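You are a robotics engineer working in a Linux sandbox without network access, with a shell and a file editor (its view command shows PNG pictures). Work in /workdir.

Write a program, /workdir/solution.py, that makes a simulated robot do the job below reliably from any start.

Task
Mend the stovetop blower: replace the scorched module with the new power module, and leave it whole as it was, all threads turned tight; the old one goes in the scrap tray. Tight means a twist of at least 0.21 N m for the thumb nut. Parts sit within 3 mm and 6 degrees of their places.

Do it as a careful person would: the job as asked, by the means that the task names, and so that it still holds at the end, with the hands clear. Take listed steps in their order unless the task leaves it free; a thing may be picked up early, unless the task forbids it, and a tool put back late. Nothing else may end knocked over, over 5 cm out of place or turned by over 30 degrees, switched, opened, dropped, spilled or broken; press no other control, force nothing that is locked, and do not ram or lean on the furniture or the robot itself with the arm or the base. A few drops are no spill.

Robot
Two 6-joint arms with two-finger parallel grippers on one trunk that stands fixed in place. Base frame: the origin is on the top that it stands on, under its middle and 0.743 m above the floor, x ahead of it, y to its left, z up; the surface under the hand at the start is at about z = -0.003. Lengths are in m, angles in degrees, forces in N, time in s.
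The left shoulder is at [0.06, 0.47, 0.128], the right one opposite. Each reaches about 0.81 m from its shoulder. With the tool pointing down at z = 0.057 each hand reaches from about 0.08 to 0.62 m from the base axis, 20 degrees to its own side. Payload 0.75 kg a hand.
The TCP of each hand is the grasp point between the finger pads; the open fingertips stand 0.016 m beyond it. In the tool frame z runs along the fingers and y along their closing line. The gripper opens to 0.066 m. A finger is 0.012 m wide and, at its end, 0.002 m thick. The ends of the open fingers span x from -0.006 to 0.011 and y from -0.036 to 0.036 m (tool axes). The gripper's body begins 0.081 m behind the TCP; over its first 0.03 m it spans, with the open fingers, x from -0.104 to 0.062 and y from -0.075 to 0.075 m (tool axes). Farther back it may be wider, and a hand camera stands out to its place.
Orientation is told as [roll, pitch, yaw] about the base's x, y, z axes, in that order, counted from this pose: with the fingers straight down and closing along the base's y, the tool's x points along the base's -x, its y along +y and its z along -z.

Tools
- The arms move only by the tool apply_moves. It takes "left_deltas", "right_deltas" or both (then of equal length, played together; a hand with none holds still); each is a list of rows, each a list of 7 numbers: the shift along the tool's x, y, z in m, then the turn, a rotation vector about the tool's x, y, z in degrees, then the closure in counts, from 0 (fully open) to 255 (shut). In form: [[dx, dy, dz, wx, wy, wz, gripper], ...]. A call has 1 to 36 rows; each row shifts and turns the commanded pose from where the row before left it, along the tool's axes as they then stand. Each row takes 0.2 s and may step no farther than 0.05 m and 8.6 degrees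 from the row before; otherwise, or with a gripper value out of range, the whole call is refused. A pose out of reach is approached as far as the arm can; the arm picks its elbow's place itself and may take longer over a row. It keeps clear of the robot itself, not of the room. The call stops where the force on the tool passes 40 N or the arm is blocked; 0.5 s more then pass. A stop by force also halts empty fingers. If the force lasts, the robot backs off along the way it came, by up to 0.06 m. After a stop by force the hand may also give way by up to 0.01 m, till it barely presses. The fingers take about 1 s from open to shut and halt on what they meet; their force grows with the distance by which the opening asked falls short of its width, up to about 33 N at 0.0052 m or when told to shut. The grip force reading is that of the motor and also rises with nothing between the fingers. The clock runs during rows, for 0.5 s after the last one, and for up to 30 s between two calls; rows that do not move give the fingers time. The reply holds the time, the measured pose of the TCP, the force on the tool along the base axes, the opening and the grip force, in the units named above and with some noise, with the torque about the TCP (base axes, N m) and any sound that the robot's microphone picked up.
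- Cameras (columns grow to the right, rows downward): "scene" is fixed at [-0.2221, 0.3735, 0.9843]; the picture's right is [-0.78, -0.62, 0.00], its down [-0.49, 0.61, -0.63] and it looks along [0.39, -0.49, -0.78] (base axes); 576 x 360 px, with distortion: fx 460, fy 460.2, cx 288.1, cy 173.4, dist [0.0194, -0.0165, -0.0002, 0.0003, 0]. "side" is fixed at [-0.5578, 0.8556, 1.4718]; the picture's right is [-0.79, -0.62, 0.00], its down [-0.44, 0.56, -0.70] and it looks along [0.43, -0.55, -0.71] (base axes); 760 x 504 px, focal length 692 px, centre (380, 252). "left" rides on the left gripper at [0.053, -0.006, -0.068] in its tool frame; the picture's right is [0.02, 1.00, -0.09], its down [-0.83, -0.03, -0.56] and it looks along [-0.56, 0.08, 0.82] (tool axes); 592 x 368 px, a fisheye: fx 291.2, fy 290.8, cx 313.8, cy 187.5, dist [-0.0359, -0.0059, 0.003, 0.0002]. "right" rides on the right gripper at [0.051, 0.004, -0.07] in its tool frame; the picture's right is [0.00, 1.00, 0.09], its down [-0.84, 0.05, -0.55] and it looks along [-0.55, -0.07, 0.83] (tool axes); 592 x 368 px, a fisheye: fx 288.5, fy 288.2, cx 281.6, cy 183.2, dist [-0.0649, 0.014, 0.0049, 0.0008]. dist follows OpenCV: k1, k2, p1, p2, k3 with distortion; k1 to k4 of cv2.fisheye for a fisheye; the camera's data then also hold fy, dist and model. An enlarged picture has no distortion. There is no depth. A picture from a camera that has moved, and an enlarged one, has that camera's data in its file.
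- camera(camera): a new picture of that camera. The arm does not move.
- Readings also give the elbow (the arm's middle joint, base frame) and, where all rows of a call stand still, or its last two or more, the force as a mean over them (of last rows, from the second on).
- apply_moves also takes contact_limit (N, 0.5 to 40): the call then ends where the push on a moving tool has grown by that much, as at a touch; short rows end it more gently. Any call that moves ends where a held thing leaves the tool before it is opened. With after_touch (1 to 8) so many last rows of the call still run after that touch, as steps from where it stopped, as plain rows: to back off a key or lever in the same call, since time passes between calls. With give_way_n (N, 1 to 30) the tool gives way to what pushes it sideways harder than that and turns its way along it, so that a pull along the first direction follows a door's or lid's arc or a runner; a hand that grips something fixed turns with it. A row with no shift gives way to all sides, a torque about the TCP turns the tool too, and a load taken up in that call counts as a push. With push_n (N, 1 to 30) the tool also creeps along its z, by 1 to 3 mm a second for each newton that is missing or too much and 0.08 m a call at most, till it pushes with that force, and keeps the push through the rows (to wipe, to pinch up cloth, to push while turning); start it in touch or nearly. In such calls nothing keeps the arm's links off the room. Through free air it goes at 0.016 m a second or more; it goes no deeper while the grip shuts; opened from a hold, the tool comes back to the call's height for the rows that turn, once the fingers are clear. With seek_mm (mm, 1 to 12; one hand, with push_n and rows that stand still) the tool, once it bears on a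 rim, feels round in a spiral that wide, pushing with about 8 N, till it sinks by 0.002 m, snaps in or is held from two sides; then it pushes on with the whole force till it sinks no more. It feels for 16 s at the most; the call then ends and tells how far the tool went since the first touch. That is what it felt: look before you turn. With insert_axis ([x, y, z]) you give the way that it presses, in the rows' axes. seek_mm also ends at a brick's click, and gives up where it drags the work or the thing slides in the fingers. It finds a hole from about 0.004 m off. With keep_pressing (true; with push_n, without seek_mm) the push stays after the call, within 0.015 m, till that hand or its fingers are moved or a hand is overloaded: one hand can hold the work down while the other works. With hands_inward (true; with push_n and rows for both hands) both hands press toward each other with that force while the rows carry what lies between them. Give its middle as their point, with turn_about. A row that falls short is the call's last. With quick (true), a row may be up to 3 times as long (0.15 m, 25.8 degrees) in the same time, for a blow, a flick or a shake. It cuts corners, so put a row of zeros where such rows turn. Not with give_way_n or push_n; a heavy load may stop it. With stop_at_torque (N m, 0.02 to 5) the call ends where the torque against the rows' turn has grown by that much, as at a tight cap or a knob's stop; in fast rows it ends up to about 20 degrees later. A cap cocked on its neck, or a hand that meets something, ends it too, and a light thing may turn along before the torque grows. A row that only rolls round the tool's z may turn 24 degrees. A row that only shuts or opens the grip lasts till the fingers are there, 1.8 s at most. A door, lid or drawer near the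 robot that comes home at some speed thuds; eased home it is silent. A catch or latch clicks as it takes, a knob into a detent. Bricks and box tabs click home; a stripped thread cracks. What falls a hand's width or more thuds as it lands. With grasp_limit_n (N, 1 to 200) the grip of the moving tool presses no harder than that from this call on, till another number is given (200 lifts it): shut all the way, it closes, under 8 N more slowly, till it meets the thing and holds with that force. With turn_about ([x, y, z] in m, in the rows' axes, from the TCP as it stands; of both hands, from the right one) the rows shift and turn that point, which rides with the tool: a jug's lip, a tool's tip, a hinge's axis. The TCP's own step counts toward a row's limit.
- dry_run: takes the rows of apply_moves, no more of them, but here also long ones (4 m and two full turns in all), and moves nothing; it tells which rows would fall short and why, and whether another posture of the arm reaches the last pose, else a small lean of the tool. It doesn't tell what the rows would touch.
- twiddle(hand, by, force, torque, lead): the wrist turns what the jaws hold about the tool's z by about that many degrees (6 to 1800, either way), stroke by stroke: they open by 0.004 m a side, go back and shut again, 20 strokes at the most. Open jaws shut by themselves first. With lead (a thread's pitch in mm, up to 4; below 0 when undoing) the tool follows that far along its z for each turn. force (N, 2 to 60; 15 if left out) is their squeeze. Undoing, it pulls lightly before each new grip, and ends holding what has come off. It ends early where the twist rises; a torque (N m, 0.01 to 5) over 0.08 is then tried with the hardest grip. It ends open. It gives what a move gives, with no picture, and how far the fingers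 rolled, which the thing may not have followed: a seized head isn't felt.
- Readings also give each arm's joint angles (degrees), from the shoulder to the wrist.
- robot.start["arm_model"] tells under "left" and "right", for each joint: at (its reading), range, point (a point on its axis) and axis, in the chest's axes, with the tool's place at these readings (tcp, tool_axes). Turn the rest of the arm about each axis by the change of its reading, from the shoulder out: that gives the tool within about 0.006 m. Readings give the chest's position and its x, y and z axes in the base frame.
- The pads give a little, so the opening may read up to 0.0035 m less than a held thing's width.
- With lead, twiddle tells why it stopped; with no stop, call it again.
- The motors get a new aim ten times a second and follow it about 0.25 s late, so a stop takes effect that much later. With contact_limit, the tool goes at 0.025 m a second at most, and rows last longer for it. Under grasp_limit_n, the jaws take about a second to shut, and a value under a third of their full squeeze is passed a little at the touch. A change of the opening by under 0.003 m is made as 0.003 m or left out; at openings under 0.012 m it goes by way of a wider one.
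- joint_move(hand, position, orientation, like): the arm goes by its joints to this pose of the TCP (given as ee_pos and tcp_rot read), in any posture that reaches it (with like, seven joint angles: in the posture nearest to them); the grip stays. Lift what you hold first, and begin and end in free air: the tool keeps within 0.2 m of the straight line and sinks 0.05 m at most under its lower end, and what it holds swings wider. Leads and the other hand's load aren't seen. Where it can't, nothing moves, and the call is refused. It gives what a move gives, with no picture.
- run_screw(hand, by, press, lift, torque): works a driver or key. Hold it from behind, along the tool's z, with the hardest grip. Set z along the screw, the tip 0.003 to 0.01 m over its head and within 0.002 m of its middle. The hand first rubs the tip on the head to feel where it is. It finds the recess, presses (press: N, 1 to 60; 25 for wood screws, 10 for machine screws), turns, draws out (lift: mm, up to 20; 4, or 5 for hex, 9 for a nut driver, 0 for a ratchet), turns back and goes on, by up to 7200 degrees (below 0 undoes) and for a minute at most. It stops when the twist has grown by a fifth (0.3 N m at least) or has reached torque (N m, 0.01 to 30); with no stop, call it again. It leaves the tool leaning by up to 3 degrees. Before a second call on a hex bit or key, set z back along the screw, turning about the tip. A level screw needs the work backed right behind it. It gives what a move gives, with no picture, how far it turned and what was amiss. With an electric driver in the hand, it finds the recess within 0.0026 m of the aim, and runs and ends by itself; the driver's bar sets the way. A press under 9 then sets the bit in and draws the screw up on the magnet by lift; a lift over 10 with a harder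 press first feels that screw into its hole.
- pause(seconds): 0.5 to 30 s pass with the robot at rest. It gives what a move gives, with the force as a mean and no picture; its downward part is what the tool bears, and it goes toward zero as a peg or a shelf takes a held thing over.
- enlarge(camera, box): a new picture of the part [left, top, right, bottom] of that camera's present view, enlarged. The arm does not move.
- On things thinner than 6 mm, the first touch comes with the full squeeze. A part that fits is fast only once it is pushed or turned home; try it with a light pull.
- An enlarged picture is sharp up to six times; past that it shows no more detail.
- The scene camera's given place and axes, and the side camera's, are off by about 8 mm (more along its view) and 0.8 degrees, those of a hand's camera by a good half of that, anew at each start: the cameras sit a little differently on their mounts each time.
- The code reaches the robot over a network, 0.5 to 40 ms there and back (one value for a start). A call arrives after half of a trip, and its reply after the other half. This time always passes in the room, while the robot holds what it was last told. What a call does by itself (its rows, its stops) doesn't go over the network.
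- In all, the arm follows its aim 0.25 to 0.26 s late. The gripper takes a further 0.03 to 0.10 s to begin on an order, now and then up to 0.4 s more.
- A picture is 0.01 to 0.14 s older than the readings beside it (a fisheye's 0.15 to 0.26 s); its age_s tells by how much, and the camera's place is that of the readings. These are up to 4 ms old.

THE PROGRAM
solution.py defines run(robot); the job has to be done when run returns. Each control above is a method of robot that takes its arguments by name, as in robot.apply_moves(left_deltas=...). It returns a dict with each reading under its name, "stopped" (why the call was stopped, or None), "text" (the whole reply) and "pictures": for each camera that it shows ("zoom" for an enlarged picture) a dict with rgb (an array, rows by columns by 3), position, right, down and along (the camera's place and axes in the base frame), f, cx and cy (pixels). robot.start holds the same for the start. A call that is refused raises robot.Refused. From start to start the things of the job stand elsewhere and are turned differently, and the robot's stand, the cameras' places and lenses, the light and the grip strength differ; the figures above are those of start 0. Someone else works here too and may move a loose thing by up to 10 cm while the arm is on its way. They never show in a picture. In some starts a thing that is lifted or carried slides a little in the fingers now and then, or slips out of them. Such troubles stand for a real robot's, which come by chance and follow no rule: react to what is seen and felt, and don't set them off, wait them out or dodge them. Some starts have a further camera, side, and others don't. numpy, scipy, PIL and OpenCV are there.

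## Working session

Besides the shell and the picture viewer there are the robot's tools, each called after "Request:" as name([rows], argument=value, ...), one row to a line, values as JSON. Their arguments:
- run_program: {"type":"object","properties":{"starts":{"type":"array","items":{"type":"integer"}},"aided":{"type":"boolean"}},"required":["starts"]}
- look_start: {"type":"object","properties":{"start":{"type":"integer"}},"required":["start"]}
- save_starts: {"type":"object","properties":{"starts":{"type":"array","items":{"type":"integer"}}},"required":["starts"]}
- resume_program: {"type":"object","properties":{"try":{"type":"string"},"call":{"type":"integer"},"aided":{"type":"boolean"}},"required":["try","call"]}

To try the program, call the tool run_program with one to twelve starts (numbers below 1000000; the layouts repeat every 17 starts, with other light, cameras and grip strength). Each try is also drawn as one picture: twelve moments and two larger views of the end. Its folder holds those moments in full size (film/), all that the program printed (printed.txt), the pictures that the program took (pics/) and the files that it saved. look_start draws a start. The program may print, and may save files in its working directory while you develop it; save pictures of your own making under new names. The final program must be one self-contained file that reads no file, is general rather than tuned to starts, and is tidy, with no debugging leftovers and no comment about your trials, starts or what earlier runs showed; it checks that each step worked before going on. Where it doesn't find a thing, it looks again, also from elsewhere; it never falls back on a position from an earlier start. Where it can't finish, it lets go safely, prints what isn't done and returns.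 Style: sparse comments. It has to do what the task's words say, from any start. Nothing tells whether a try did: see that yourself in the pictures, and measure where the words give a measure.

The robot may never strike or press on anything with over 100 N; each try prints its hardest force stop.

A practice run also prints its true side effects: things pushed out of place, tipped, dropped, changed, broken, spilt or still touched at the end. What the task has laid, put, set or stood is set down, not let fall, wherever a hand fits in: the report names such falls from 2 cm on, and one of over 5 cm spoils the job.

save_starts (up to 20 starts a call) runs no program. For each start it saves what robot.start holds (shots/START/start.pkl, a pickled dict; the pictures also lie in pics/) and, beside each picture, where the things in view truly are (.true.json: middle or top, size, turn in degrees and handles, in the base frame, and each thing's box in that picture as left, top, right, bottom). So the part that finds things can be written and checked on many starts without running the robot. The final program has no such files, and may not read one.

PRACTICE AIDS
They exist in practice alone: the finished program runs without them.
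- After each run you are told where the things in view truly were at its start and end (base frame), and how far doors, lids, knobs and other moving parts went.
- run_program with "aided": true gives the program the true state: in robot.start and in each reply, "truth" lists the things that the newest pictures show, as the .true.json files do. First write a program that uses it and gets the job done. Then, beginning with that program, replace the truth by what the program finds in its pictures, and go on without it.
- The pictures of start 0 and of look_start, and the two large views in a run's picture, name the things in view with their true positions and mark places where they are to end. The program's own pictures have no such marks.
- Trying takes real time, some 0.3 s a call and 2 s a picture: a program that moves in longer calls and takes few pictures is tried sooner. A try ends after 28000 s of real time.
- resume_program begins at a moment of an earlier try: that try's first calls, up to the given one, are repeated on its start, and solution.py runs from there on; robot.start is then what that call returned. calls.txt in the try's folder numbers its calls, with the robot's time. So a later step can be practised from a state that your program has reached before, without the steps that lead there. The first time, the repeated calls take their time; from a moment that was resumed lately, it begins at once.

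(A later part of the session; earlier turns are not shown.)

```bash
cd /workdir; cat dev/parts/8_work.py
```

```text
# ---------------------------------------------------------------- handling

# where the fingertips go (mm), the hand's turns, the widths to be felt (mm), the squeeze (N) and the weight (kg)
Grip = namedtuple("Grip", "point spins widths squeeze load")
GRIP = {"nut": Grip((0, 0, 3.2), range(0, 360, 30), (25,), 15, 0),
        "bracket": Grip((0, -4, 12), (270, 90), (28, 22), 200, 0.15),
        "sink": Grip((0, 0, 19), (0, 180), (50, 38), 200, 0.15),
        "copper": Grip((0, 0, 2), (0, 180), (40, 8), 200, 0.3),
        "module": Grip((0, 0, 5.5), (0, 90, 180, 270), (40,), 25, 0)}
# leans of the hand (degrees), each with the clearance that it has to gain (mm)
LEANS = {sign * lean: cost for lean, cost in ((0, 0), (8, 2.4), (16, 4.8), (25, 7.5), (35, 11), (45, 11.5)) for sign in (1, -1)}
PITCH, THREAD = MM, 6.5 * MM
# how far a part may be seen off its seat: sideways and in height (mm), and turned (degrees)
LEEWAY = {"nut": (3, 10, 180), "bracket": (2.5, 4, 5), "sink": (2.5, 4, 5), "copper": (2.5, 4.5, 5), "module": (1.2, 3, 5)}
# depths (mm) at which a part is checked on its way down the studs
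ENTRY = {"nut": (2.2,), "bracket": (2.2, 9), "sink": (2.2, 9, 16), "copper": (2.2, 9)}
SPIRAL = [(0, 0), (0, 0), (1, 0), (-1, 0), (0, 1), (0, -1), (1.3, 1.3), (-1.3, -1.3), (1.3, -1.3), (-1.3, 1.3)]


def width(bench, thing):
    return GRIP[thing.kind].widths[0] * bench.scale * MM


def opening(bench, thing):
    cramped = thing.kind == "nut" and (thing.carrier or on_blower(bench, thing.here()))
    return min(OPEN, width(bench, thing) + (0.009 if cramped else 0.018))


def back(thing):
    return shift(z=-0.036 if thing.kind == "nut" else -0.055)


def holds(arm, thing):
    widths = np.array(GRIP[thing.kind].widths) * arm.bench.scale * MM
    return abs(arm.gap - widths).min() < 4.5 * MM and arm.closure == 255


def grips(bench, thing):
    """Tool poses in the thing's frame, each with a cost for being awkward."""
    def grip(point, angle, spin, lean, depth):
        hand = turn(x=-angle) @ turn(z=spin) @ DOWN @ turn(y=lean) @ shift(z=depth * MM) @ inverse(PAD)
        return pose(np.array(point) * bench.scale * MM) @ hand

    usual, tumble, options = GRIP[thing.kind], tumble_of(thing, thing.here()), []
    for lean, spin in itertools.product(LEANS, () if tumble else usual.spins):
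        blinded = (thing.kind, spin) == ("bracket", 90)
        options.append((LEANS[lean] + 7 * blinded, grip(usual.point, 0, spin, lean, -9 * blinded - 3 * (abs(lean) > 30))))
    if tumble or thing.kind == "bracket":
        angle, pivot, spins, _ = tumble or TUMBLES["bracket"][0]
        options += [(12 * (not tumble) + LEANS[lean] / 4, grip(pivot, angle, spin, lean, 3))
                    for lean in LEANS for spin in spins if spin % 180 or not lean]
    return [(cost * MM, T) for cost, T in options if PALM.at(T).clearance([thing.shape], AMPLE) > 2 * MM
            and fingers(opening(bench, thing)).at(T).clearance([thing.shape], AMPLE) > MM]


def seats(bench, thing):
    yaws = range(0, 360, SYMMETRY[thing.kind]) if thing.kind in ("nut", "module") else [0]
    return [bench.foot.here() @ thing.seat @ turn(z=yaw) for yaw in yaws]


def perches(bench, thing):
    """The copper plate waits on the heat sink, where it is easier to take up again."""
    sink = bench.named("heat sink")
    return [sink.here() @ shift(z=sink.shape.high[2]) @ turn(z=yaw) for yaw in (0, 180) if thing.kind == "copper"]


def stud_top(bench):
    return bench.foot.here()[2, 3] + STUD_TOP * bench.scale * MM


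def on_blower(bench, T):
    return length(T[:2, 3] - bench.foot.here()[:2, 3]) < 0.06 and T[2, 3] > bench.table + 0.05


def lift(bench, T):
    """How far a thing at T has to rise to be free."""
    return stud_top(bench) - T[2, 3] + 0.018 if on_blower(bench, T) else 0.04


def parking(arms, thing, tipped=False):
    """Free places on the table that these arms can reach, the handiest first, for a thing as it lies or tipped on."""
    bench, cell, tumble = arms[0].bench, 0.004, tumble_of(thing, thing.here())
    angle = 0 if not tumble else tumble.release if tipped else tumble.angle
    free = np.ones((400, 400), "u1")
    free[:187] = 0
    kept = [other.body() for other in bench.things if other.kind in ("foot", "tray", "module") and other is not thing]
    kept += [other.shape.at(other.berth) for other in bench.things if other.berth is not None and other is not thing]
    for bodies, margin in ((bench.bodies([thing]), 1), (kept, 9)):
        for _, corners in Shape.union(bodies).solids:
            outline = cv2.convexHull((corners[:, 1::-1] / cell + 200).astype("i4"))
            cv2.polylines(cv2.fillConvexPoly(free, outline, 0), [outline], True, 0, margin)
    distance = cv2.distanceTransform(free, cv2.DIST_L2, 5) * cell
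    spots = np.mgrid[0:0.47:0.02, -0.36:0.37:0.02].reshape(2, -1).T
    reach = np.array([length(spots - arm.shoulder[:2]) for arm in arms])
    effort = 0.3 * length(spots - bench.foot.here()[:2, 3]) + (abs(reach - 0.33).max(0) - 0.07).clip(0)
    effort += 1.5 * cv2.dilate(distance, np.ones((25, 25)))[tuple((spots / cell + 200).astype(int).T)]
    effort += 0 if thing.berth is None else 10 * length(spots - thing.berth[:2, 3])
    rest, places = lying(bench, thing, angle), []
    for yaw in range(0, 360, 15 if thing.kind in ("sink", "copper") else 30):
        prints = spots[:, None] + apply(turn(z=yaw) @ rest, thing.shape.edges[::5, :3])[:, :2]
        space = distance[tuple((prints / cell + 200).astype(int).T)].min(0)
        cost = effort + np.maximum(8 * (0.03 - space), 2 * (space - 0.03))
        usable = (space > 0.014) & ((reach > 0.19) & (reach < 0.59)).all(0)
        places += [(cost[k], shift(*spots[k]) @ turn(z=yaw) @ rest) for k in np.flatnonzero(usable)]
    return [T for _, T in sorted(places, key=lambda place: place[0])[:1200]]


def room_at(arm, thing, T, grip, obstacles):
    tool = T @ grip
    if not arm.reaches(tool @ back(thing), raised(tool, lift(arm.bench, T))):
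        return -1
    room = arm.room(tool, opening(arm.bench, thing), obstacles)
    return room if room <= 0 else arm.room(tool @ back(thing), opening(arm.bench, thing), obstacles, room)


def best_place(arm, thing, grip, places):
    obstacles, best = arm.obstacles([thing]), (-1, None)
    for T in places:
        best = best_of([best, (room_at(arm, thing, T, grip, obstacles), T)])
        if best[0] >= AMPLE - MM:
            break
    return best


def best_grip(arm, thing, places):
    """The merit and the grip that leaves the hand most room, both here and at one of the places."""
    def merit(room, cost):
        return room - cost - AMPLE * (room < 4.5 * MM) if room > MM else -1

    obstacles, best = arm.obstacles([thing]), (-1, None)
    for cost, grip in grips(arm.bench, thing):
        room = room_at(arm, thing, thing.here(), grip, obstacles) if AMPLE - cost > best[0] else -1
        if merit(room, cost) > best[0]:
            best = best_of([best, (merit(min(room, best_place(arm, thing, grip, places)[0]), cost), grip)])
    note("grip", thing.name, best[0] * 1e3)
    return best


def allot(arm, parts):
    """Reserves a place on the table for each part, going back on a choice that leaves no room for the rest."""
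    if not parts:
        return True
    part, done = parts[0], False
    places = parking([arm], part)
    for _ in range(8):
        merit, grip = best_grip(arm, part, places)
        if merit < 5 * MM:
            break
        berth = best_place(arm, part, grip, places)[1]
        part.place(berth)
        done = allot(arm, parts[1:])
        part.carrier, part.local, part.berth = arm.bench.foot, part.seat, berth if done else None
        if done:
            break
        places = [T for T in places if length((T - berth)[:2, 3]) > 0.035]
    return done


def approach(arm, thing, choose):
    """Brings the open hand over a thing, following it if it has been moved; gives the grip and the view."""
    bench = arm.bench
    arm.spread(opening(bench, thing))
    for _ in range(4):
        grip, expected = choose(), thing.here()
        if grip is None:
            thing.lost = thing.carrier is None
            raise Trouble(f"the hand can't get at the {thing.name}")
        arm.travel(expected @ grip @ back(thing))
        view = look(arm, thing)
        if not view:
            search(bench, thing.carrier or thing)
        elif length(offset(expected, thing.here()) * [1, 1, 1, MM, MM, MM]) < 0.008:
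            return grip, view
    raise Trouble(f"the {thing.name} doesn't stay in place")


def feel_top(arm, thing, tips):
    """Touches a part from above with the fingers half shut; gives how much higher it is than it was seen."""
    top = apply(thing.here(), [0, 0, thing.shape.high[2]])[2]
    arm.jaws(width(arm.bench, thing) / 2)
    arm.align(PAD, raised(tips, top - tips[2, 3]), 5 * MM, 2 * MM)
    arm.touch_down(5 * MM)
    error = fingers(arm.gap).at(arm.here()).low[2] - top
    note("felt", thing.name, error * 1e3, (arm.bench.foot.here()[2, 3] + error - arm.bench.table) * 1e3)
    arm.move(raised(arm.here(), 0.015), 0.004, free=False)
    arm.jaws(opening(arm.bench, thing))
    return np.clip(error, -4 * MM, 4 * MM)


def close_on(arm, thing, tips, slack):
    """Shuts the fingertips there, or higher up if they go deeper than slack or catch what lies below."""
    def high_enough():
        return (arm.here() @ PAD - tips)[2, 3] > -slack

    higher = 0
    for _ in range(7):
        arm.align(PAD, raised(tips, higher), 0, MM)
        higher += 0.3 * slack
        if high_enough():
            arm.jaws(0, GRIP[thing.kind].squeeze)
            note("closed", thing.name, (arm.gap - width(arm.bench, thing)) * 1e3, offset(tips, arm.here() @ PAD) * [1e3, 1e3, 1e3, 1, 1, 1])
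            if arm.gap > width(arm.bench, thing) + 4.5 * MM:
                higher += MM
            elif high_enough():
                return
            arm.jaws(opening(arm.bench, thing))


def pick(arm, thing, places):
    grip, _ = approach(arm, thing, lambda: best_grip(arm, thing, places)[1])
    origin = thing.here()
    tips, slack = origin @ grip @ PAD, 2.5 * MM
    if thing.kind == "copper" and thing.carrier:
        # the module beneath is just as wide, so the fingertips have to stay above it
        corner = tips[2, 3] - fingers(arm.gap).at(origin @ grip).low[2]
        tips, slack = raised(tips, feel_top(arm, thing, tips) + corner + 0.4 * MM), 1.4 * MM
    close_on(arm, thing, tips, slack)
    grip = inverse(origin) @ arm.here()
    take_up(arm, thing)
    if (thing.local @ grip @ PAD - PAD)[2, 3] > 4.5 * MM and not on_blower(arm.bench, origin):
        set_down(arm, thing, [origin])
        raise Trouble(f"the {thing.name} has slid in the fingers")


def take_up(arm, thing):
    if not holds(arm, thing):
        thing.lost = True
        raise Trouble(f"the fingers missed the {thing.name}")
    thing.place(thing.here(), arm)
    arm.load = GRIP[thing.kind].load
    arm.move(raised(arm.here(), lift(arm.bench, thing.here())), 0.004, free=False)
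    check_load(arm, thing)


def check_load(arm, thing):
    """Makes sure that the thing is still held, and measures how it sits in the fingers."""
    if not holds(arm, thing):
        raise Trouble(f"the {thing.name} has slipped out")
    if not look(arm, thing, 0.012) and not look(arm, thing, 0.03, 0.8):
        raise Trouble(f"the {thing.name} has shifted in the fingers")


def let_go(arm, thing):
    arm.jaws(opening(arm.bench, thing))
    arm.load = 0
    arm.move(arm.here() @ back(thing), 0.008)


def lower(arm, thing, T):
    arm.move(raised(T, 4 * MM) @ inverse(thing.local), 0.004, free=False)
    arm.touch_down((thing.here() - T)[2, 3])


def bring(arm, thing, places):
    """Holds a thing over one of the places, which it gives."""
    room, T = best_place(arm, thing, inverse(thing.local), places)
    if room <= 0:
        raise Trouble(f"there is no room to put the {thing.name} down")
    arm.travel(raised(T, lift(arm.bench, T)) @ inverse(thing.local))
    check_load(arm, thing)
    return T


def set_down(arm, thing, places):
    bench = arm.bench
    if thing.carrier is not arm:
        pick(arm, thing, places)
    place = bring(arm, thing, places)
    lower(arm, thing, place)
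    thing.place(thing.here())
    thing.berth, thing.lost = None, True
    let_go(arm, thing)
    topples = all(place[2, :3] @ lying(bench, thing, angle)[2, :3] < 0.99 for angle in ways_of_lying(thing))
    if topples or not look(arm, thing):
        search(bench, thing)
    thing.lost = False


def can_carry(arm, thing, places, least=4 * MM):
    bench = arm.bench
    if not places or arm is not bench.main and any(on_blower(bench, T) and arm.span(T) > REACH
                                                   for T in (thing.here(), places[0])):
        return False
    if thing.carrier in bench.arms:
        return thing.carrier is arm and best_place(arm, thing, inverse(thing.local), places)[0] > 0
    return best_grip(arm, thing, places)[0] > least


def relay(bench, thing, taker, places, least):
    """Moves a thing to where the taker can carry it on to one of the places; tells whether a hand could do so."""
    def handy(T):
        return any(room_at(taker, thing, T, grip, obstacles) > 8 * MM for grip in onward)

    obstacles = taker.obstacles([thing])
    fitting = (grip for _, grip in grips(bench, thing) if best_place(taker, thing, grip, places)[0] > 6 * MM)
    onward = list(itertools.islice(fitting, 2))
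    for giver in (taker.partner, taker):
        stops = list(itertools.islice(filter(handy, parking([giver, taker], thing)), 150))
        if can_carry(giver, thing, stops, least):
            set_down(giver, thing, stops)
            return True
    return False


def way_out(bench, thing):
    """The shift along the table that leaves a hand most room to grip a thing, or None."""
    body, others, results = thing.body(), bench.bodies([thing]), []
    least = min(body.clearance(others, AMPLE), 3 * MM) - 1.5 * MM
    plain = [grip for cost, grip in grips(bench, thing) if cost < 5 * MM]
    for yaw in range(0, 360, 15):
        for far in (0.012, 0.025, 0.04, 0.06, 0.08, 0.1, 0.12):
            step = apply(turn(z=yaw), [far, 0, 0])
            if body.at(pose(step)).clearance(others, AMPLE) < least or step[0] < min(0, -0.04 - body.low[0]):
                break
            T = pose(step) @ thing.here()
            room = max((room_at(bench.arm_for(T), thing, T, grip, others) for grip in plain), default=0)
            results += [(room - 0.1 * far, step)] * int(room > 6 * MM)
            if room > AMPLE - MM:
                break
    return best_of(results)[1]


def shove(bench, thing, step):
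    """Slides a thing with the shut fingers: from behind if they fit there, else pressed on its top."""
    def room(arm, tips):
        tool = tips @ inverse(PAD)
        return min(arm.room(T, 0, others) for T in (tool, tool @ back(thing), pose(step) @ tool))

    body, others = thing.body(), bench.bodies([thing])
    trail = body.centre - np.arange(0, 0.1, 0.002)[:, None] * unit(step)
    rear = next(point for point in trail if body.distance(point[None], 0.03) > 7 * MM + 0.4 * np.ptp(body.corners[:, 2]))
    front = body.centre + unit(step) * width(bench, thing) / 4
    for spot, press in ((shift(*rear[:2], bench.table), 0), (shift(*front[:2], body.high[2]), PRESS)):
        options = [(arm, spot @ turn(z=spin) @ DOWN @ turn(y=lean), LEANS[lean] * MM / 2)
                   for arm in bench.arms for spin in range(0, 360, 30) for lean in (0, 16, -16, 25, -25)]
        _, (arm, tips) = best_of([(room(arm, T) - cost - 0.01 * arm.span(T), (arm, T)) for arm, T, cost in options])
        note("shove", thing.name, room(arm, tips) * 1e3, step * 1e3, arm.side, press)
        if room(arm, tips) > 5 * MM:
            break
    else:
        return
    arm.jaws(0, GRIP["nut"].squeeze)
    arm.travel(tips @ inverse(PAD) @ back(thing))
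    thing.lost = True
    arm.align(PAD, tips, 5 * MM, 2 * MM)
    arm.touch_down(6 * MM)
    start = raised(arm.here(), 1.5 * MM - arm.give(press))
    arm.follow(arm.line(start, pose(step + unit(step) * 6 * MM) @ start, 0.004), free=False)
    thing.place(pose(step) @ thing.here())
    arm.move(arm.here() @ back(thing), 0.008, free=False)
    keep_track(bench, thing)
    thing.lost = False


def make_room(bench, thing, least):
    """If no hand can get at a thing, moves the nearest loose part aside, or else slides the thing out."""
    def distance(other, T=None):
        centre = apply(other.here() if T is None else T, other.shape.centre)
        return length((centre - spot)[:2]) - other.shape.radius

    spot = thing.body().centre
    if any(can_carry(arm, thing, [thing.here()]) for arm in bench.arms):
        return
    near = [other for other in bench.carried_by(None) if other.kind in ("bracket", "sink", "nut") and other is not thing
            and distance(other) < 0.09 and other.body().clearance(bench.bodies([other, thing]), AMPLE) > 3 * MM]
    for other, arm in itertools.product(sorted(near, key=distance), (bench.main, bench.main.partner)):
        stops = [T for T in parking([arm], other) if distance(other, T) > 0.11]
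        if can_carry(arm, other, stops, least):
            return set_down(arm, other, stops)
    if thing.carrier is None and thing.kind != "bracket" and spot[2] < bench.table + 0.035:
        step = way_out(bench, thing)
        if step is not None:
            shove(bench, thing, step)


def porter(bench, thing, places):
    """The arm that takes a thing to one of the places; if neither can, the thing or a neighbour is moved first."""
    taker = bench.arm_for(places[0])
    for least in (4 * MM, 4 * MM, 4 * MM, 0, -10 * MM, -1):
        for arm in sorted(bench.arms, key=lambda arm: max(arm.span(thing.here()), arm.span(places[0]))):
            if can_carry(arm, thing, places, least):
                return arm
        if not relay(bench, thing, taker, places, least):
            make_room(bench, thing, least)
    return thing.carrier if thing.carrier in bench.arms else taker


def set_right(bench, thing):
    """Tips a part that has tumbled back onto its proper face."""
    for _ in range(4):
        if not tumble_of(thing, thing.here()):
            return
        places = parking([bench.arm_for(thing.here())], thing, tipped=True)[:240]
        set_down(porter(bench, thing, places), thing, places)
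    raise Trouble(f"the {thing.name} lies on the wrong face")


def sight_blower(arm, thing):
    """Measures the blower past the held part, for which the long parts have to step aside."""
    foot, start = arm.bench.foot, arm.here()
    if thing.kind in ("copper", "sink"):
        sides = [pose(y * foot.here()[:3, 1]) @ start for y in (-0.06, 0.06)]
        arm.travel(max(sides, key=lambda T: arm.room(T, arm.gap, arm.obstacles()) - 0.01 * arm.span(T)))
    if not look(arm, foot):
        search(arm.bench, foot)
        raise Trouble("the blower has moved")
    if thing.kind in ("copper", "sink"):
        bring(arm, thing, seats(arm.bench, thing))


def thread_on(arm, thing, goal):
    """Feels for the studs with the part's holes; once one hole has gone on, it swings the other about it."""
    def depths():
        return stud_top(bench) - apply(thing.here(), holes)[:, 2]

    def sinks(depth):
        arm.dip(depth + 2.8 * MM - depths().mean(), free=False)
        check_load(arm, thing)
        note("entry", 0, 0, depths() * 1e3, offset(goal, thing.here()) * [1e3, 1e3, 1e3, 1, 1, 1])
        return depths().min() > depth

    bench = arm.bench
    holes = np.array([[-1, 0, 0], [1, 0, 0]]) * STUD_X * bench.scale * MM * (thing.kind != "nut")
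    mouths = [shift(1.2 * MM * x, 1.2 * MM * y, stud_top(bench) - goal[2, 3]) @ goal for x, y in SPIRAL]
    swings = [0, 1, -1, 2, -2]
    while mouths:
        mouth = mouths.pop(0)
        arm.align(thing.local, mouth, 3 * MM, 0.5 * MM, 0.004)
        if all(sinks(depth * MM) for depth in ENTRY[thing.kind]):
            return
        if np.ptp(depths()) > 5 * MM:
            hole = pose(holes[depths().argmax()])
            mouths[:0], swings = [mouth @ hole @ turn(z=swing) @ inverse(hole) for swing in swings], []
        arm.move(raised(arm.here(), depths().max() + 0.012), 0.004, free=False)
        check_load(arm, thing)
    raise Trouble(f"the {thing.name} doesn't go onto the studs")


def mount(arm, thing):
    bench = arm.bench
    if thing.carrier is not arm:
        pick(arm, thing, seats(bench, thing))
    goal = inverse(bench.foot.here()) @ bring(arm, thing, seats(bench, thing))
    sight_blower(arm, thing)
    goal = bench.foot.here() @ goal
    if thing.kind == "module":
        arm.move(raised(goal, 0.016) @ inverse(thing.local), 0.006)
        check_load(arm, thing)
        arm.align(thing.local, raised(goal, 2 * MM), 3 * MM, 0.35 * MM, 0.004)
    else:
        thread_on(arm, thing, goal)
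    if thing.kind in ("module", "nut"):
        arm.touch_down((thing.here() - goal)[2, 3] - THREAD * (thing.kind == "nut"))
    else:
        lower(arm, thing, goal)
    note("mounted", thing.name, offset(goal, thing.here()) * [1e3, 1e3, 1e3, 1, 1, 1])
    rise = thing.here()[2, 3] - goal[2, 3]
    if rise > 0.015:
        raise Trouble(f"the {thing.name} sticks on its way down")
    thing.carrier, thing.local = bench.foot, raised(thing.seat, rise * (thing.kind == "nut"))
    let_go(arm, thing)
    if not seated(arm, thing):
        raise Trouble(f"the {thing.name} isn't home in its seat")


def seated(arm, thing):
    """Looks whether a part on the blower is home; if not, it counts as a loose thing."""
    bench, view = arm.bench, look(arm, thing)
    if not view:
        thing.lost = True
        keep_track(bench, bench.foot)
        raise Trouble("the blower has moved")
    miss, (aside, high, turned) = misfit(bench, view, thing), LEEWAY[thing.kind]
    if length(miss[:2]) < aside * MM and abs(miss[2]) < high * MM and length(miss[3:]) < turned:
        thing.local = raised(thing.seat, miss[2] * (thing.kind == "nut"))
    else:
        thing.place(bench.foot.here() @ nudge(thing.seat, miss))
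    return thing.carrier is bench.foot
```

```bash
cd /workdir; cat dev/parts/9_nuts.py dev/parts/z_job.py
```

```text
# ---------------------------------------------------------------- the thumb nuts

# the mean twist (N m) over so many steps that counts as tight; about 0.08 of it is the wrist's own friction
TIGHT = {1: 0.42, 3: 0.36, 5: 0.32}
WRIST_STIFFNESS, ROLL_LIMIT = 0.225, 173


class Spanner:
    """Open fingers astride a nut, which turn it in strokes that stay clear of the motor and the blades."""

    def __init__(self, bench, nut):
        self.arm, self.nut, self.bench = bench.arm_for(nut.here()), nut, bench
        self.wide = opening(bench, nut)
        nut.local = raised(nut.seat, nut.local[2, 3] - nut.seat[2, 3])
        grip, view = approach(self.arm, nut, self.choose)
        self.pad = nut.local @ grip @ PAD
        self.rise = self.measure(view)
        self.arm.move(bench.foot.here() @ self.pad @ inverse(PAD) @ shift(z=-0.025))
        self.centre()

    def choose(self):
        """The grip in the middle of the longest free stroke."""
        arm, obstacles = self.arm, self.arm.obstacles([self.nut])
        tips = raised(self.bench.foot.here() @ self.nut.seat, 5.3 * MM) @ DOWN
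        tools = [tips @ turn(z=roll - self.roll(tips)) @ inverse(PAD) for roll in np.arange(2.5, 360, 5)]
        room = np.array([arm.room(T, self.wide, obstacles, slack=4) for T in tools])
        for self.half, least in ((40, 7.5), (35, 7.5), (30, 7.5), (25, 7), (20, 4.5)):
            swept = np.array([np.roll(room, k) for k in range(-self.half // 5, self.half // 5 + 1)]).T
            merit, T = best_of([(rooms.min() + 0.02 * rooms.mean(), T) for rooms, T in zip(swept, tools)
                                if arm.reaches(T @ back(self.nut))])
            if merit > least * MM:
                note("stroke room", self.half * 2, merit * 1e3, heading((inverse(self.bench.foot.here()) @ T)[:2, 0]), arm.joints(T))
                return inverse(self.nut.here()) @ T
        return None

    def roll(self, tips):
        return self.arm.joints(tips @ inverse(PAD))[5]

    def centre(self, height=0):
        roll = self.roll(self.bench.foot.here() @ self.pad)
        excess = max(0, abs(roll) + self.half - ROLL_LIMIT) / 2
        self.pad, self.half = self.pad @ turn(z=-np.sign(roll) * excess), self.half - excess
        if self.half < 17.5:
            raise Trouble("the blower has turned")
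        self.axis, self.angle = raised(self.bench.foot.here() @ self.pad, height), 0
        self.arm.align(PAD, self.axis, 0, 0.7 * MM, 0.004)
        self.arm.relax()

    def measure(self, view=None):
        """How far the nut stands above its seat."""
        view = view or look(self.arm, self.nut)
        if not view:
            raise Trouble("the blower has moved")
        self.rise = misfit(self.bench, view, self.nut)[2]
        self.nut.local = raised(self.nut.seat, self.rise)
        return self.rise

    def astray(self):
        """How far the blower has turned since the hand was centred."""
        return abs(offset(self.axis, self.bench.foot.here() @ self.pad)[5])

    def keep_centred(self):
        miss = offset(self.bench.foot.here() @ self.pad, self.arm.here() @ PAD)
        note("off centre", miss[:3] * 1e3, self.arm.gap * 1e3)
        if length(miss[:2]) > 2 * MM or abs(miss[2]) > 1.8 * MM or self.astray() > 4:
            self.centre()

    def station(self, angle):
        q = self.arm.dipped(PAD, self.axis @ turn(z=angle))
        return np.r_[self.arm.q[:3], q[3:]]

    def swing(self, angle, step=20):
        """Rows that turn the hand about the nut, clockwise from above, to this angle."""
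        angles = np.linspace(self.angle, angle, int(np.ceil(abs(angle - self.angle) / step)) + 1)
        stations, self.angle = [self.station(a) for a in angles], angle
        return self.arm.rows(stations[1:], stations[0]) + self.arm.rest(1)

    def spin(self, angle):
        """Turns a free-running nut by about that angle with a light grip; gives how far it rose."""
        arm, before = self.arm, self.rise
        for left in range(max(1, int(abs(angle) / 2 / self.half)), 0, -5):
            self.keep_centred()
            rows, end = [], np.sign(angle) * self.half
            for _ in range(min(left, 5)):
                rows += self.swing(-end) + arm.jaw_rows(0) + self.swing(end) + arm.jaw_rows(self.wide)
            arm.squeeze = GRIP["nut"].squeeze
            arm.play(rows)
            self.measure()
            if self.astray() > 6:
                break
        return self.rise - before

    def clamp(self, sense):
        """Takes the full grip for a stroke, and bears down so that the blower stays put."""
        self.keep_centred()
        self.arm.squeeze = 200
        self.arm.play(self.swing(-sense * self.half) + self.arm.jaw_rows(0, 3))
        self.arm.dip(self.arm.give(PRESS), free=False)

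    def release(self):
        self.arm.relax()
        self.arm.jaws(self.wide)
        self.measure()

    def loosen(self):
        self.clamp(-1)
        self.arm.play(self.swing(-self.half, 6))
        self.release()

    def wring(self):
        """One firm stroke in steps that shorten as the twist grows; tells whether the nut is tight."""
        def tight():
            fingers_rolled = max(twists) > max(TIGHT[5], twists[-1] + 0.13)
            return fingers_rolled or any(sum(twists[-steps:]) >= steps * twist for steps, twist in TIGHT.items())

        arm, nut, twists = self.arm, self.nut, [0]
        self.clamp(1)
        while self.angle < self.half and not tight():
            arm.play(self.swing(min(self.half, self.angle + np.interp(nut.twist, (0.15, 0.3), (15, 5))), 6))
            twists.append((WRIST_STIFFNESS * (arm.aim - arm.q)[5] + arm.twist) / 2)
            nut.twist = max(twists[-1], 0.9 * nut.twist)
            note("step", self.angle, (arm.aim - arm.q)[5], arm.twist * 10, arm.gap * 1e3, (arm.here() @ PAD - self.axis)[:3, 3] * 1e3)
        self.release()
        return tight()

    def comes_off(self):
        """Tries the nut with a light pull, and keeps hold of it if it rises while the blower stays."""
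        arm, nut, foot = self.arm, self.nut, self.bench.foot
        self.centre(self.rise - 2.5 * MM)
        arm.jaws(0, GRIP["nut"].squeeze)
        nut.place(nut.here(), arm)
        seen = look(arm, foot) and look(arm, nut, 0.008)
        start, stud, hand = nut.here(), foot.here() @ nut.seat, arm.here()
        for _ in range(3):
            if (nut.here() - start)[2, 3] < 3.5 * MM:
                arm.dip(-5 * MM, free=False)
        seen = seen and look(arm, foot) and look(arm, nut, 0.008)
        pulled, dragged = (nut.here() - start)[2, 3], length((foot.here() @ nut.seat - stud)[:3, 3])
        note("pull", bool(seen), pulled * 1e3, dragged * 1e3)
        if seen and pulled > max(2 * dragged, 2 * MM):
            return True
        nut.carrier, nut.local = foot, raised(nut.seat, self.rise)
        arm.dip((arm.here() - hand)[2, 3], free=False)
        arm.jaws(self.wide)
        self.measure()
        return False


def undo(bench, nut):
    """Unscrews a nut till it rises no more, and lifts it off."""
    spanner, rising = Spanner(bench, nut), False
    for _ in range(40):
        if rising:
            rising = spanner.spin(-450) > 0.4 * PITCH
        elif spanner.rise > 3.5 * MM and spanner.comes_off():
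            return take_up(spanner.arm, nut)
        else:
            spanner.loosen()
            rising = spanner.astray() < 10
    raise Trouble(f"the {nut.name} doesn't come loose")


def run_down(bench, nut):
    """Spins a nut down to about a turn above its seat; tells whether it got there."""
    spanner, stalls = Spanner(bench, nut), 0
    for _ in range(30):
        if spanner.rise < 1.5 * MM or spanner.rise < 3 * MM and (stalls > 1 or spanner.astray() > 6) or stalls > 5:
            break
        stalls = stalls + 1 if spanner.spin(min(450, (spanner.rise - 1.1 * MM) / PITCH * 360)) > -0.15 * MM else 0
        if stalls > 1 and spanner.rise > 3 * MM and spanner.wring():
            break
    let_go(spanner.arm, nut)
    return spanner.rise < 3 * MM


def snug(bench, nut):
    """Gives a nut half a turn at most; 2 if it was tight at once, 1 if it came tight, else 0."""
    spanner, verdict = Spanner(bench, nut), 0
    for stroke in range(round(105 / spanner.half)):
        if spanner.wring():
            verdict = 1 + (stroke == 0 and spanner.half + spanner.angle < 60)
            break
    let_go(spanner.arm, nut)
    note("snug", nut.name, verdict)
    return verdict


def tighten(bench, nuts):
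    """Tightens the nuts by turns, so that the stack stays level, till each is found tight again on a fresh try."""
    verdicts = [0, 0]
    for nut in nuts * 10:
        verdicts.append(snug(bench, nut))
        if all(verdicts[-4:]) and verdicts[-2:] == [2, 2]:
            return
    raise Trouble("the nuts don't come tight")

# ---------------------------------------------------------------- mishaps

def retrieve(bench, thing):
    """Finds a lost thing, which may have fallen back onto the part that it was over."""
    foot, last = bench.foot, thing.here()
    places = [raised(foot.here() @ thing.seat, THREAD * (thing.kind == "nut")), *perches(bench, thing)[:1]]
    places = [T for T in places if length((T - last)[:2, 3]) < 0.06]
    if on_blower(bench, last) and last[2, 3] < stud_top(bench):
        places.append(last)
    for T in places:
        thing.place(T)
        if confirm(bench, thing, T):
            break
    else:
        thing.place(shift(*last[:2, 3]) @ lying(bench, thing))
        search(bench, thing)
    thing.lost = False
    if on_blower(bench, thing.here()):
        thing.place(thing.here(), foot)
        seated(bench.lookout(thing.here()), thing)


def let_down(arm, thing):
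    """Puts a held thing down by feel, on a free place if the arm gets there."""
    room, T = best_place(arm, thing, inverse(thing.local), parking([arm], thing))
    with contextlib.suppress(NoWay):
        if room > 0:
            arm.travel(raised(T, 0.06) @ inverse(thing.local))
    floor = raised(arm.here(), arm.bench.table - thing.body().low[2])
    with contextlib.suppress(Trouble):
        arm.play(arm.rows(arm.line(arm.here(), floor, 0.004)[1:]), contact_limit=10)
    thing.place(thing.here())
    thing.lost = True
    let_go(arm, thing)


def free_hands(bench):
    """Gets the hands into free air after a mishap, and notes what they have lost."""
    for arm in bench.arms:
        for thing in bench.carried_by(arm):
            if not holds(arm, thing):
                thing.place(thing.here())
                thing.lost, arm.load = True, 0
        held = bench.carried_by(arm)
        if arm.closure == 255 and not held:
            arm.jaws(min(arm.gap + 0.007, OPEN))
        if bench.foot and arm.here()[2, 3] < 0.2:
            arm.move(raised(arm.here(), max(0.01, lift(bench, (held or [arm])[0].here()))), 0.006, free=False)
        for thing in held:
            if not look(arm, thing, 0.03):
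                let_down(arm, thing)


def unload(bench, arm):
    for thing in bench.carried_by(arm):
        set_down(arm, thing, parking([arm], thing))


def stand_back(bench, arm):
    for thing in bench.carried_by(arm):
        let_down(arm, thing)
    arm.go_home()


# ---------------------------------------------------------------- the job

def take_off(bench, thing):
    if thing.carrier is None and not on_blower(bench, thing.here()):
        return
    if thing.kind == "nut" and thing.carrier is bench.foot:
        undo(bench, thing)
    arm = thing.carrier if thing.carrier in bench.arms else bench.arm_for(thing.here())
    pile = perches(bench, thing)
    set_down(arm, thing, pile if can_carry(arm, thing, pile) else parking([arm], thing))


def scrap(bench, thing):
    tray = bench.tray
    for _ in range(3):
        if thing.carrier not in bench.arms:
            keep_track(bench, tray)
            if (abs(apply(inverse(tray.here()), thing.body().centre)) < [0.043, 0.029, 0.026]).all():
                return
            set_right(bench, thing)
        places = [raised(tray.here(), 4 * MM) @ turn(z=yaw) for yaw in range(0, 360, 90)]
        set_down(porter(bench, thing, places), thing, places)
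    raise Trouble(f"the {thing.name} isn't in the tray")


def put_on(bench, thing):
    if thing.carrier is not bench.foot:
        set_right(bench, thing)
        mount(porter(bench, thing, seats(bench, thing)), thing)
    if thing.kind == "nut" and not run_down(bench, thing):
        undo(bench, thing)
        raise Trouble(f"the {thing.name} doesn't take to its thread")


class Job:
    def __init__(self, robot):
        self.bench = Bench(robot)
        self.mishaps = (Trouble, robot.Refused, ValueError, cv2.error)
        self.steps = [("find the blower, the power module and the scrap tray", self.survey, None)]

    def survey(self, bench, _):
        """Finds all things, calibrates the arms on the blower, and lays out the steps."""
        for arm in bench.arms:
            arm.go_home()
            arm.jump(arm.joints(arm.home))
        bench.things, bench.fixtures = [], [POLE, *BASES]
        views = scan(bench)
        T = find_blower(bench, views)
        bench.foot = bench.add("blower", "foot")
        bench.foot.place(T)
        bench.add("bracket", "bracket", carrier=bench.foot)
        bench.fixtures.append(easel(20).at(spot_leaflet(views, bench.table, bench.bodies())))
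        bench.main = bench.arm_for(shift(y=-0.02) @ T)
        T, bench.scale = tune(bench.main, False)
        note("tuned", T[:3, 3] * 1e3, heading(T[:2, 0]), bench.scale * 100)
        bench.things, bench.table = [], T[2, 3]
        bench.foot = foot = bench.add("blower", "foot")
        foot.place(T)
        old, *stack = [bench.add(name, kind, carrier=foot, colour=colour) for name, kind, colour in (
            ("scorched module", "module", "brass"), ("copper plate", "copper", "warm"),
            ("heat sink", "sink", None), ("motor bracket", "bracket", None))]
        new = bench.add("power module", "module", colour="white")
        bench.tray = bench.add("scrap tray", "tray", colour="red")
        with contextlib.suppress(Trouble):
            tune(bench.main.partner, True)
        del bench.fixtures[-1]
        bench.fixtures.append(fit_leaflet(views, bench.table, bench.bodies()))
        for thing in (new, bench.tray):
            search(bench, thing, views)
        allot(bench.main, stack[:0:-1])
        nuts = [bench.add(name, "nut", carrier=foot, colour="brass", x=x)
                for name, x in (("first nut", -STUD_X), ("second nut", STUD_X))]
        self.steps += [(f"take the {part.name} off", take_off, part) for part in nuts + stack[::-1]]
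        self.steps += [(f"scrap the {old.name}", scrap, old)]
        self.steps += [(f"put the {part.name} on", put_on, part) for part in [new] + stack + nuts[::-1]]
        self.steps += [("tighten the nuts", tighten, nuts)]
        self.steps += [(f"clear the {arm.side} hand", stand_back, arm) for arm in bench.arms]

    def perform(self, action, subject):
        """Tries a step till it works, looking for things from another side each time."""
        bumps = 0
        for outlook in (0, 15, -60, 60, -120, 120, -15):
            self.bench.outlook = outlook
            try:
                if outlook:
                    free_hands(self.bench)
                for thing in self.bench.things:
                    if thing.lost:
                        retrieve(self.bench, thing)
                action(self.bench, subject)
                return True
            except self.mishaps as mishap:
                print(f"Mishap: {mishap}")
                note("AGAIN", mishap)
                bumps += isinstance(mishap, Bump)
            if bumps > 2:
                break
        return False

    def give_up(self):
        for action, arm in itertools.product((unload, stand_back), self.bench.arms):
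            with contextlib.suppress(*self.mishaps):
                free_hands(self.bench)
            self.bench.things = [thing for thing in self.bench.things if not thing.lost]
            self.perform(action, arm)

    def work(self):
        while self.steps and self.perform(*self.steps[0][1:]):
            del self.steps[0]
        if self.steps:
            self.give_up()
            print("Not done: " + "; ".join(label for label, _, _ in self.steps) + ".")
        else:
            print("The blower is mended, and the scorched module is in the scrap tray.")


def run(robot):
    Job(robot).work()

# ---- practice harness
```

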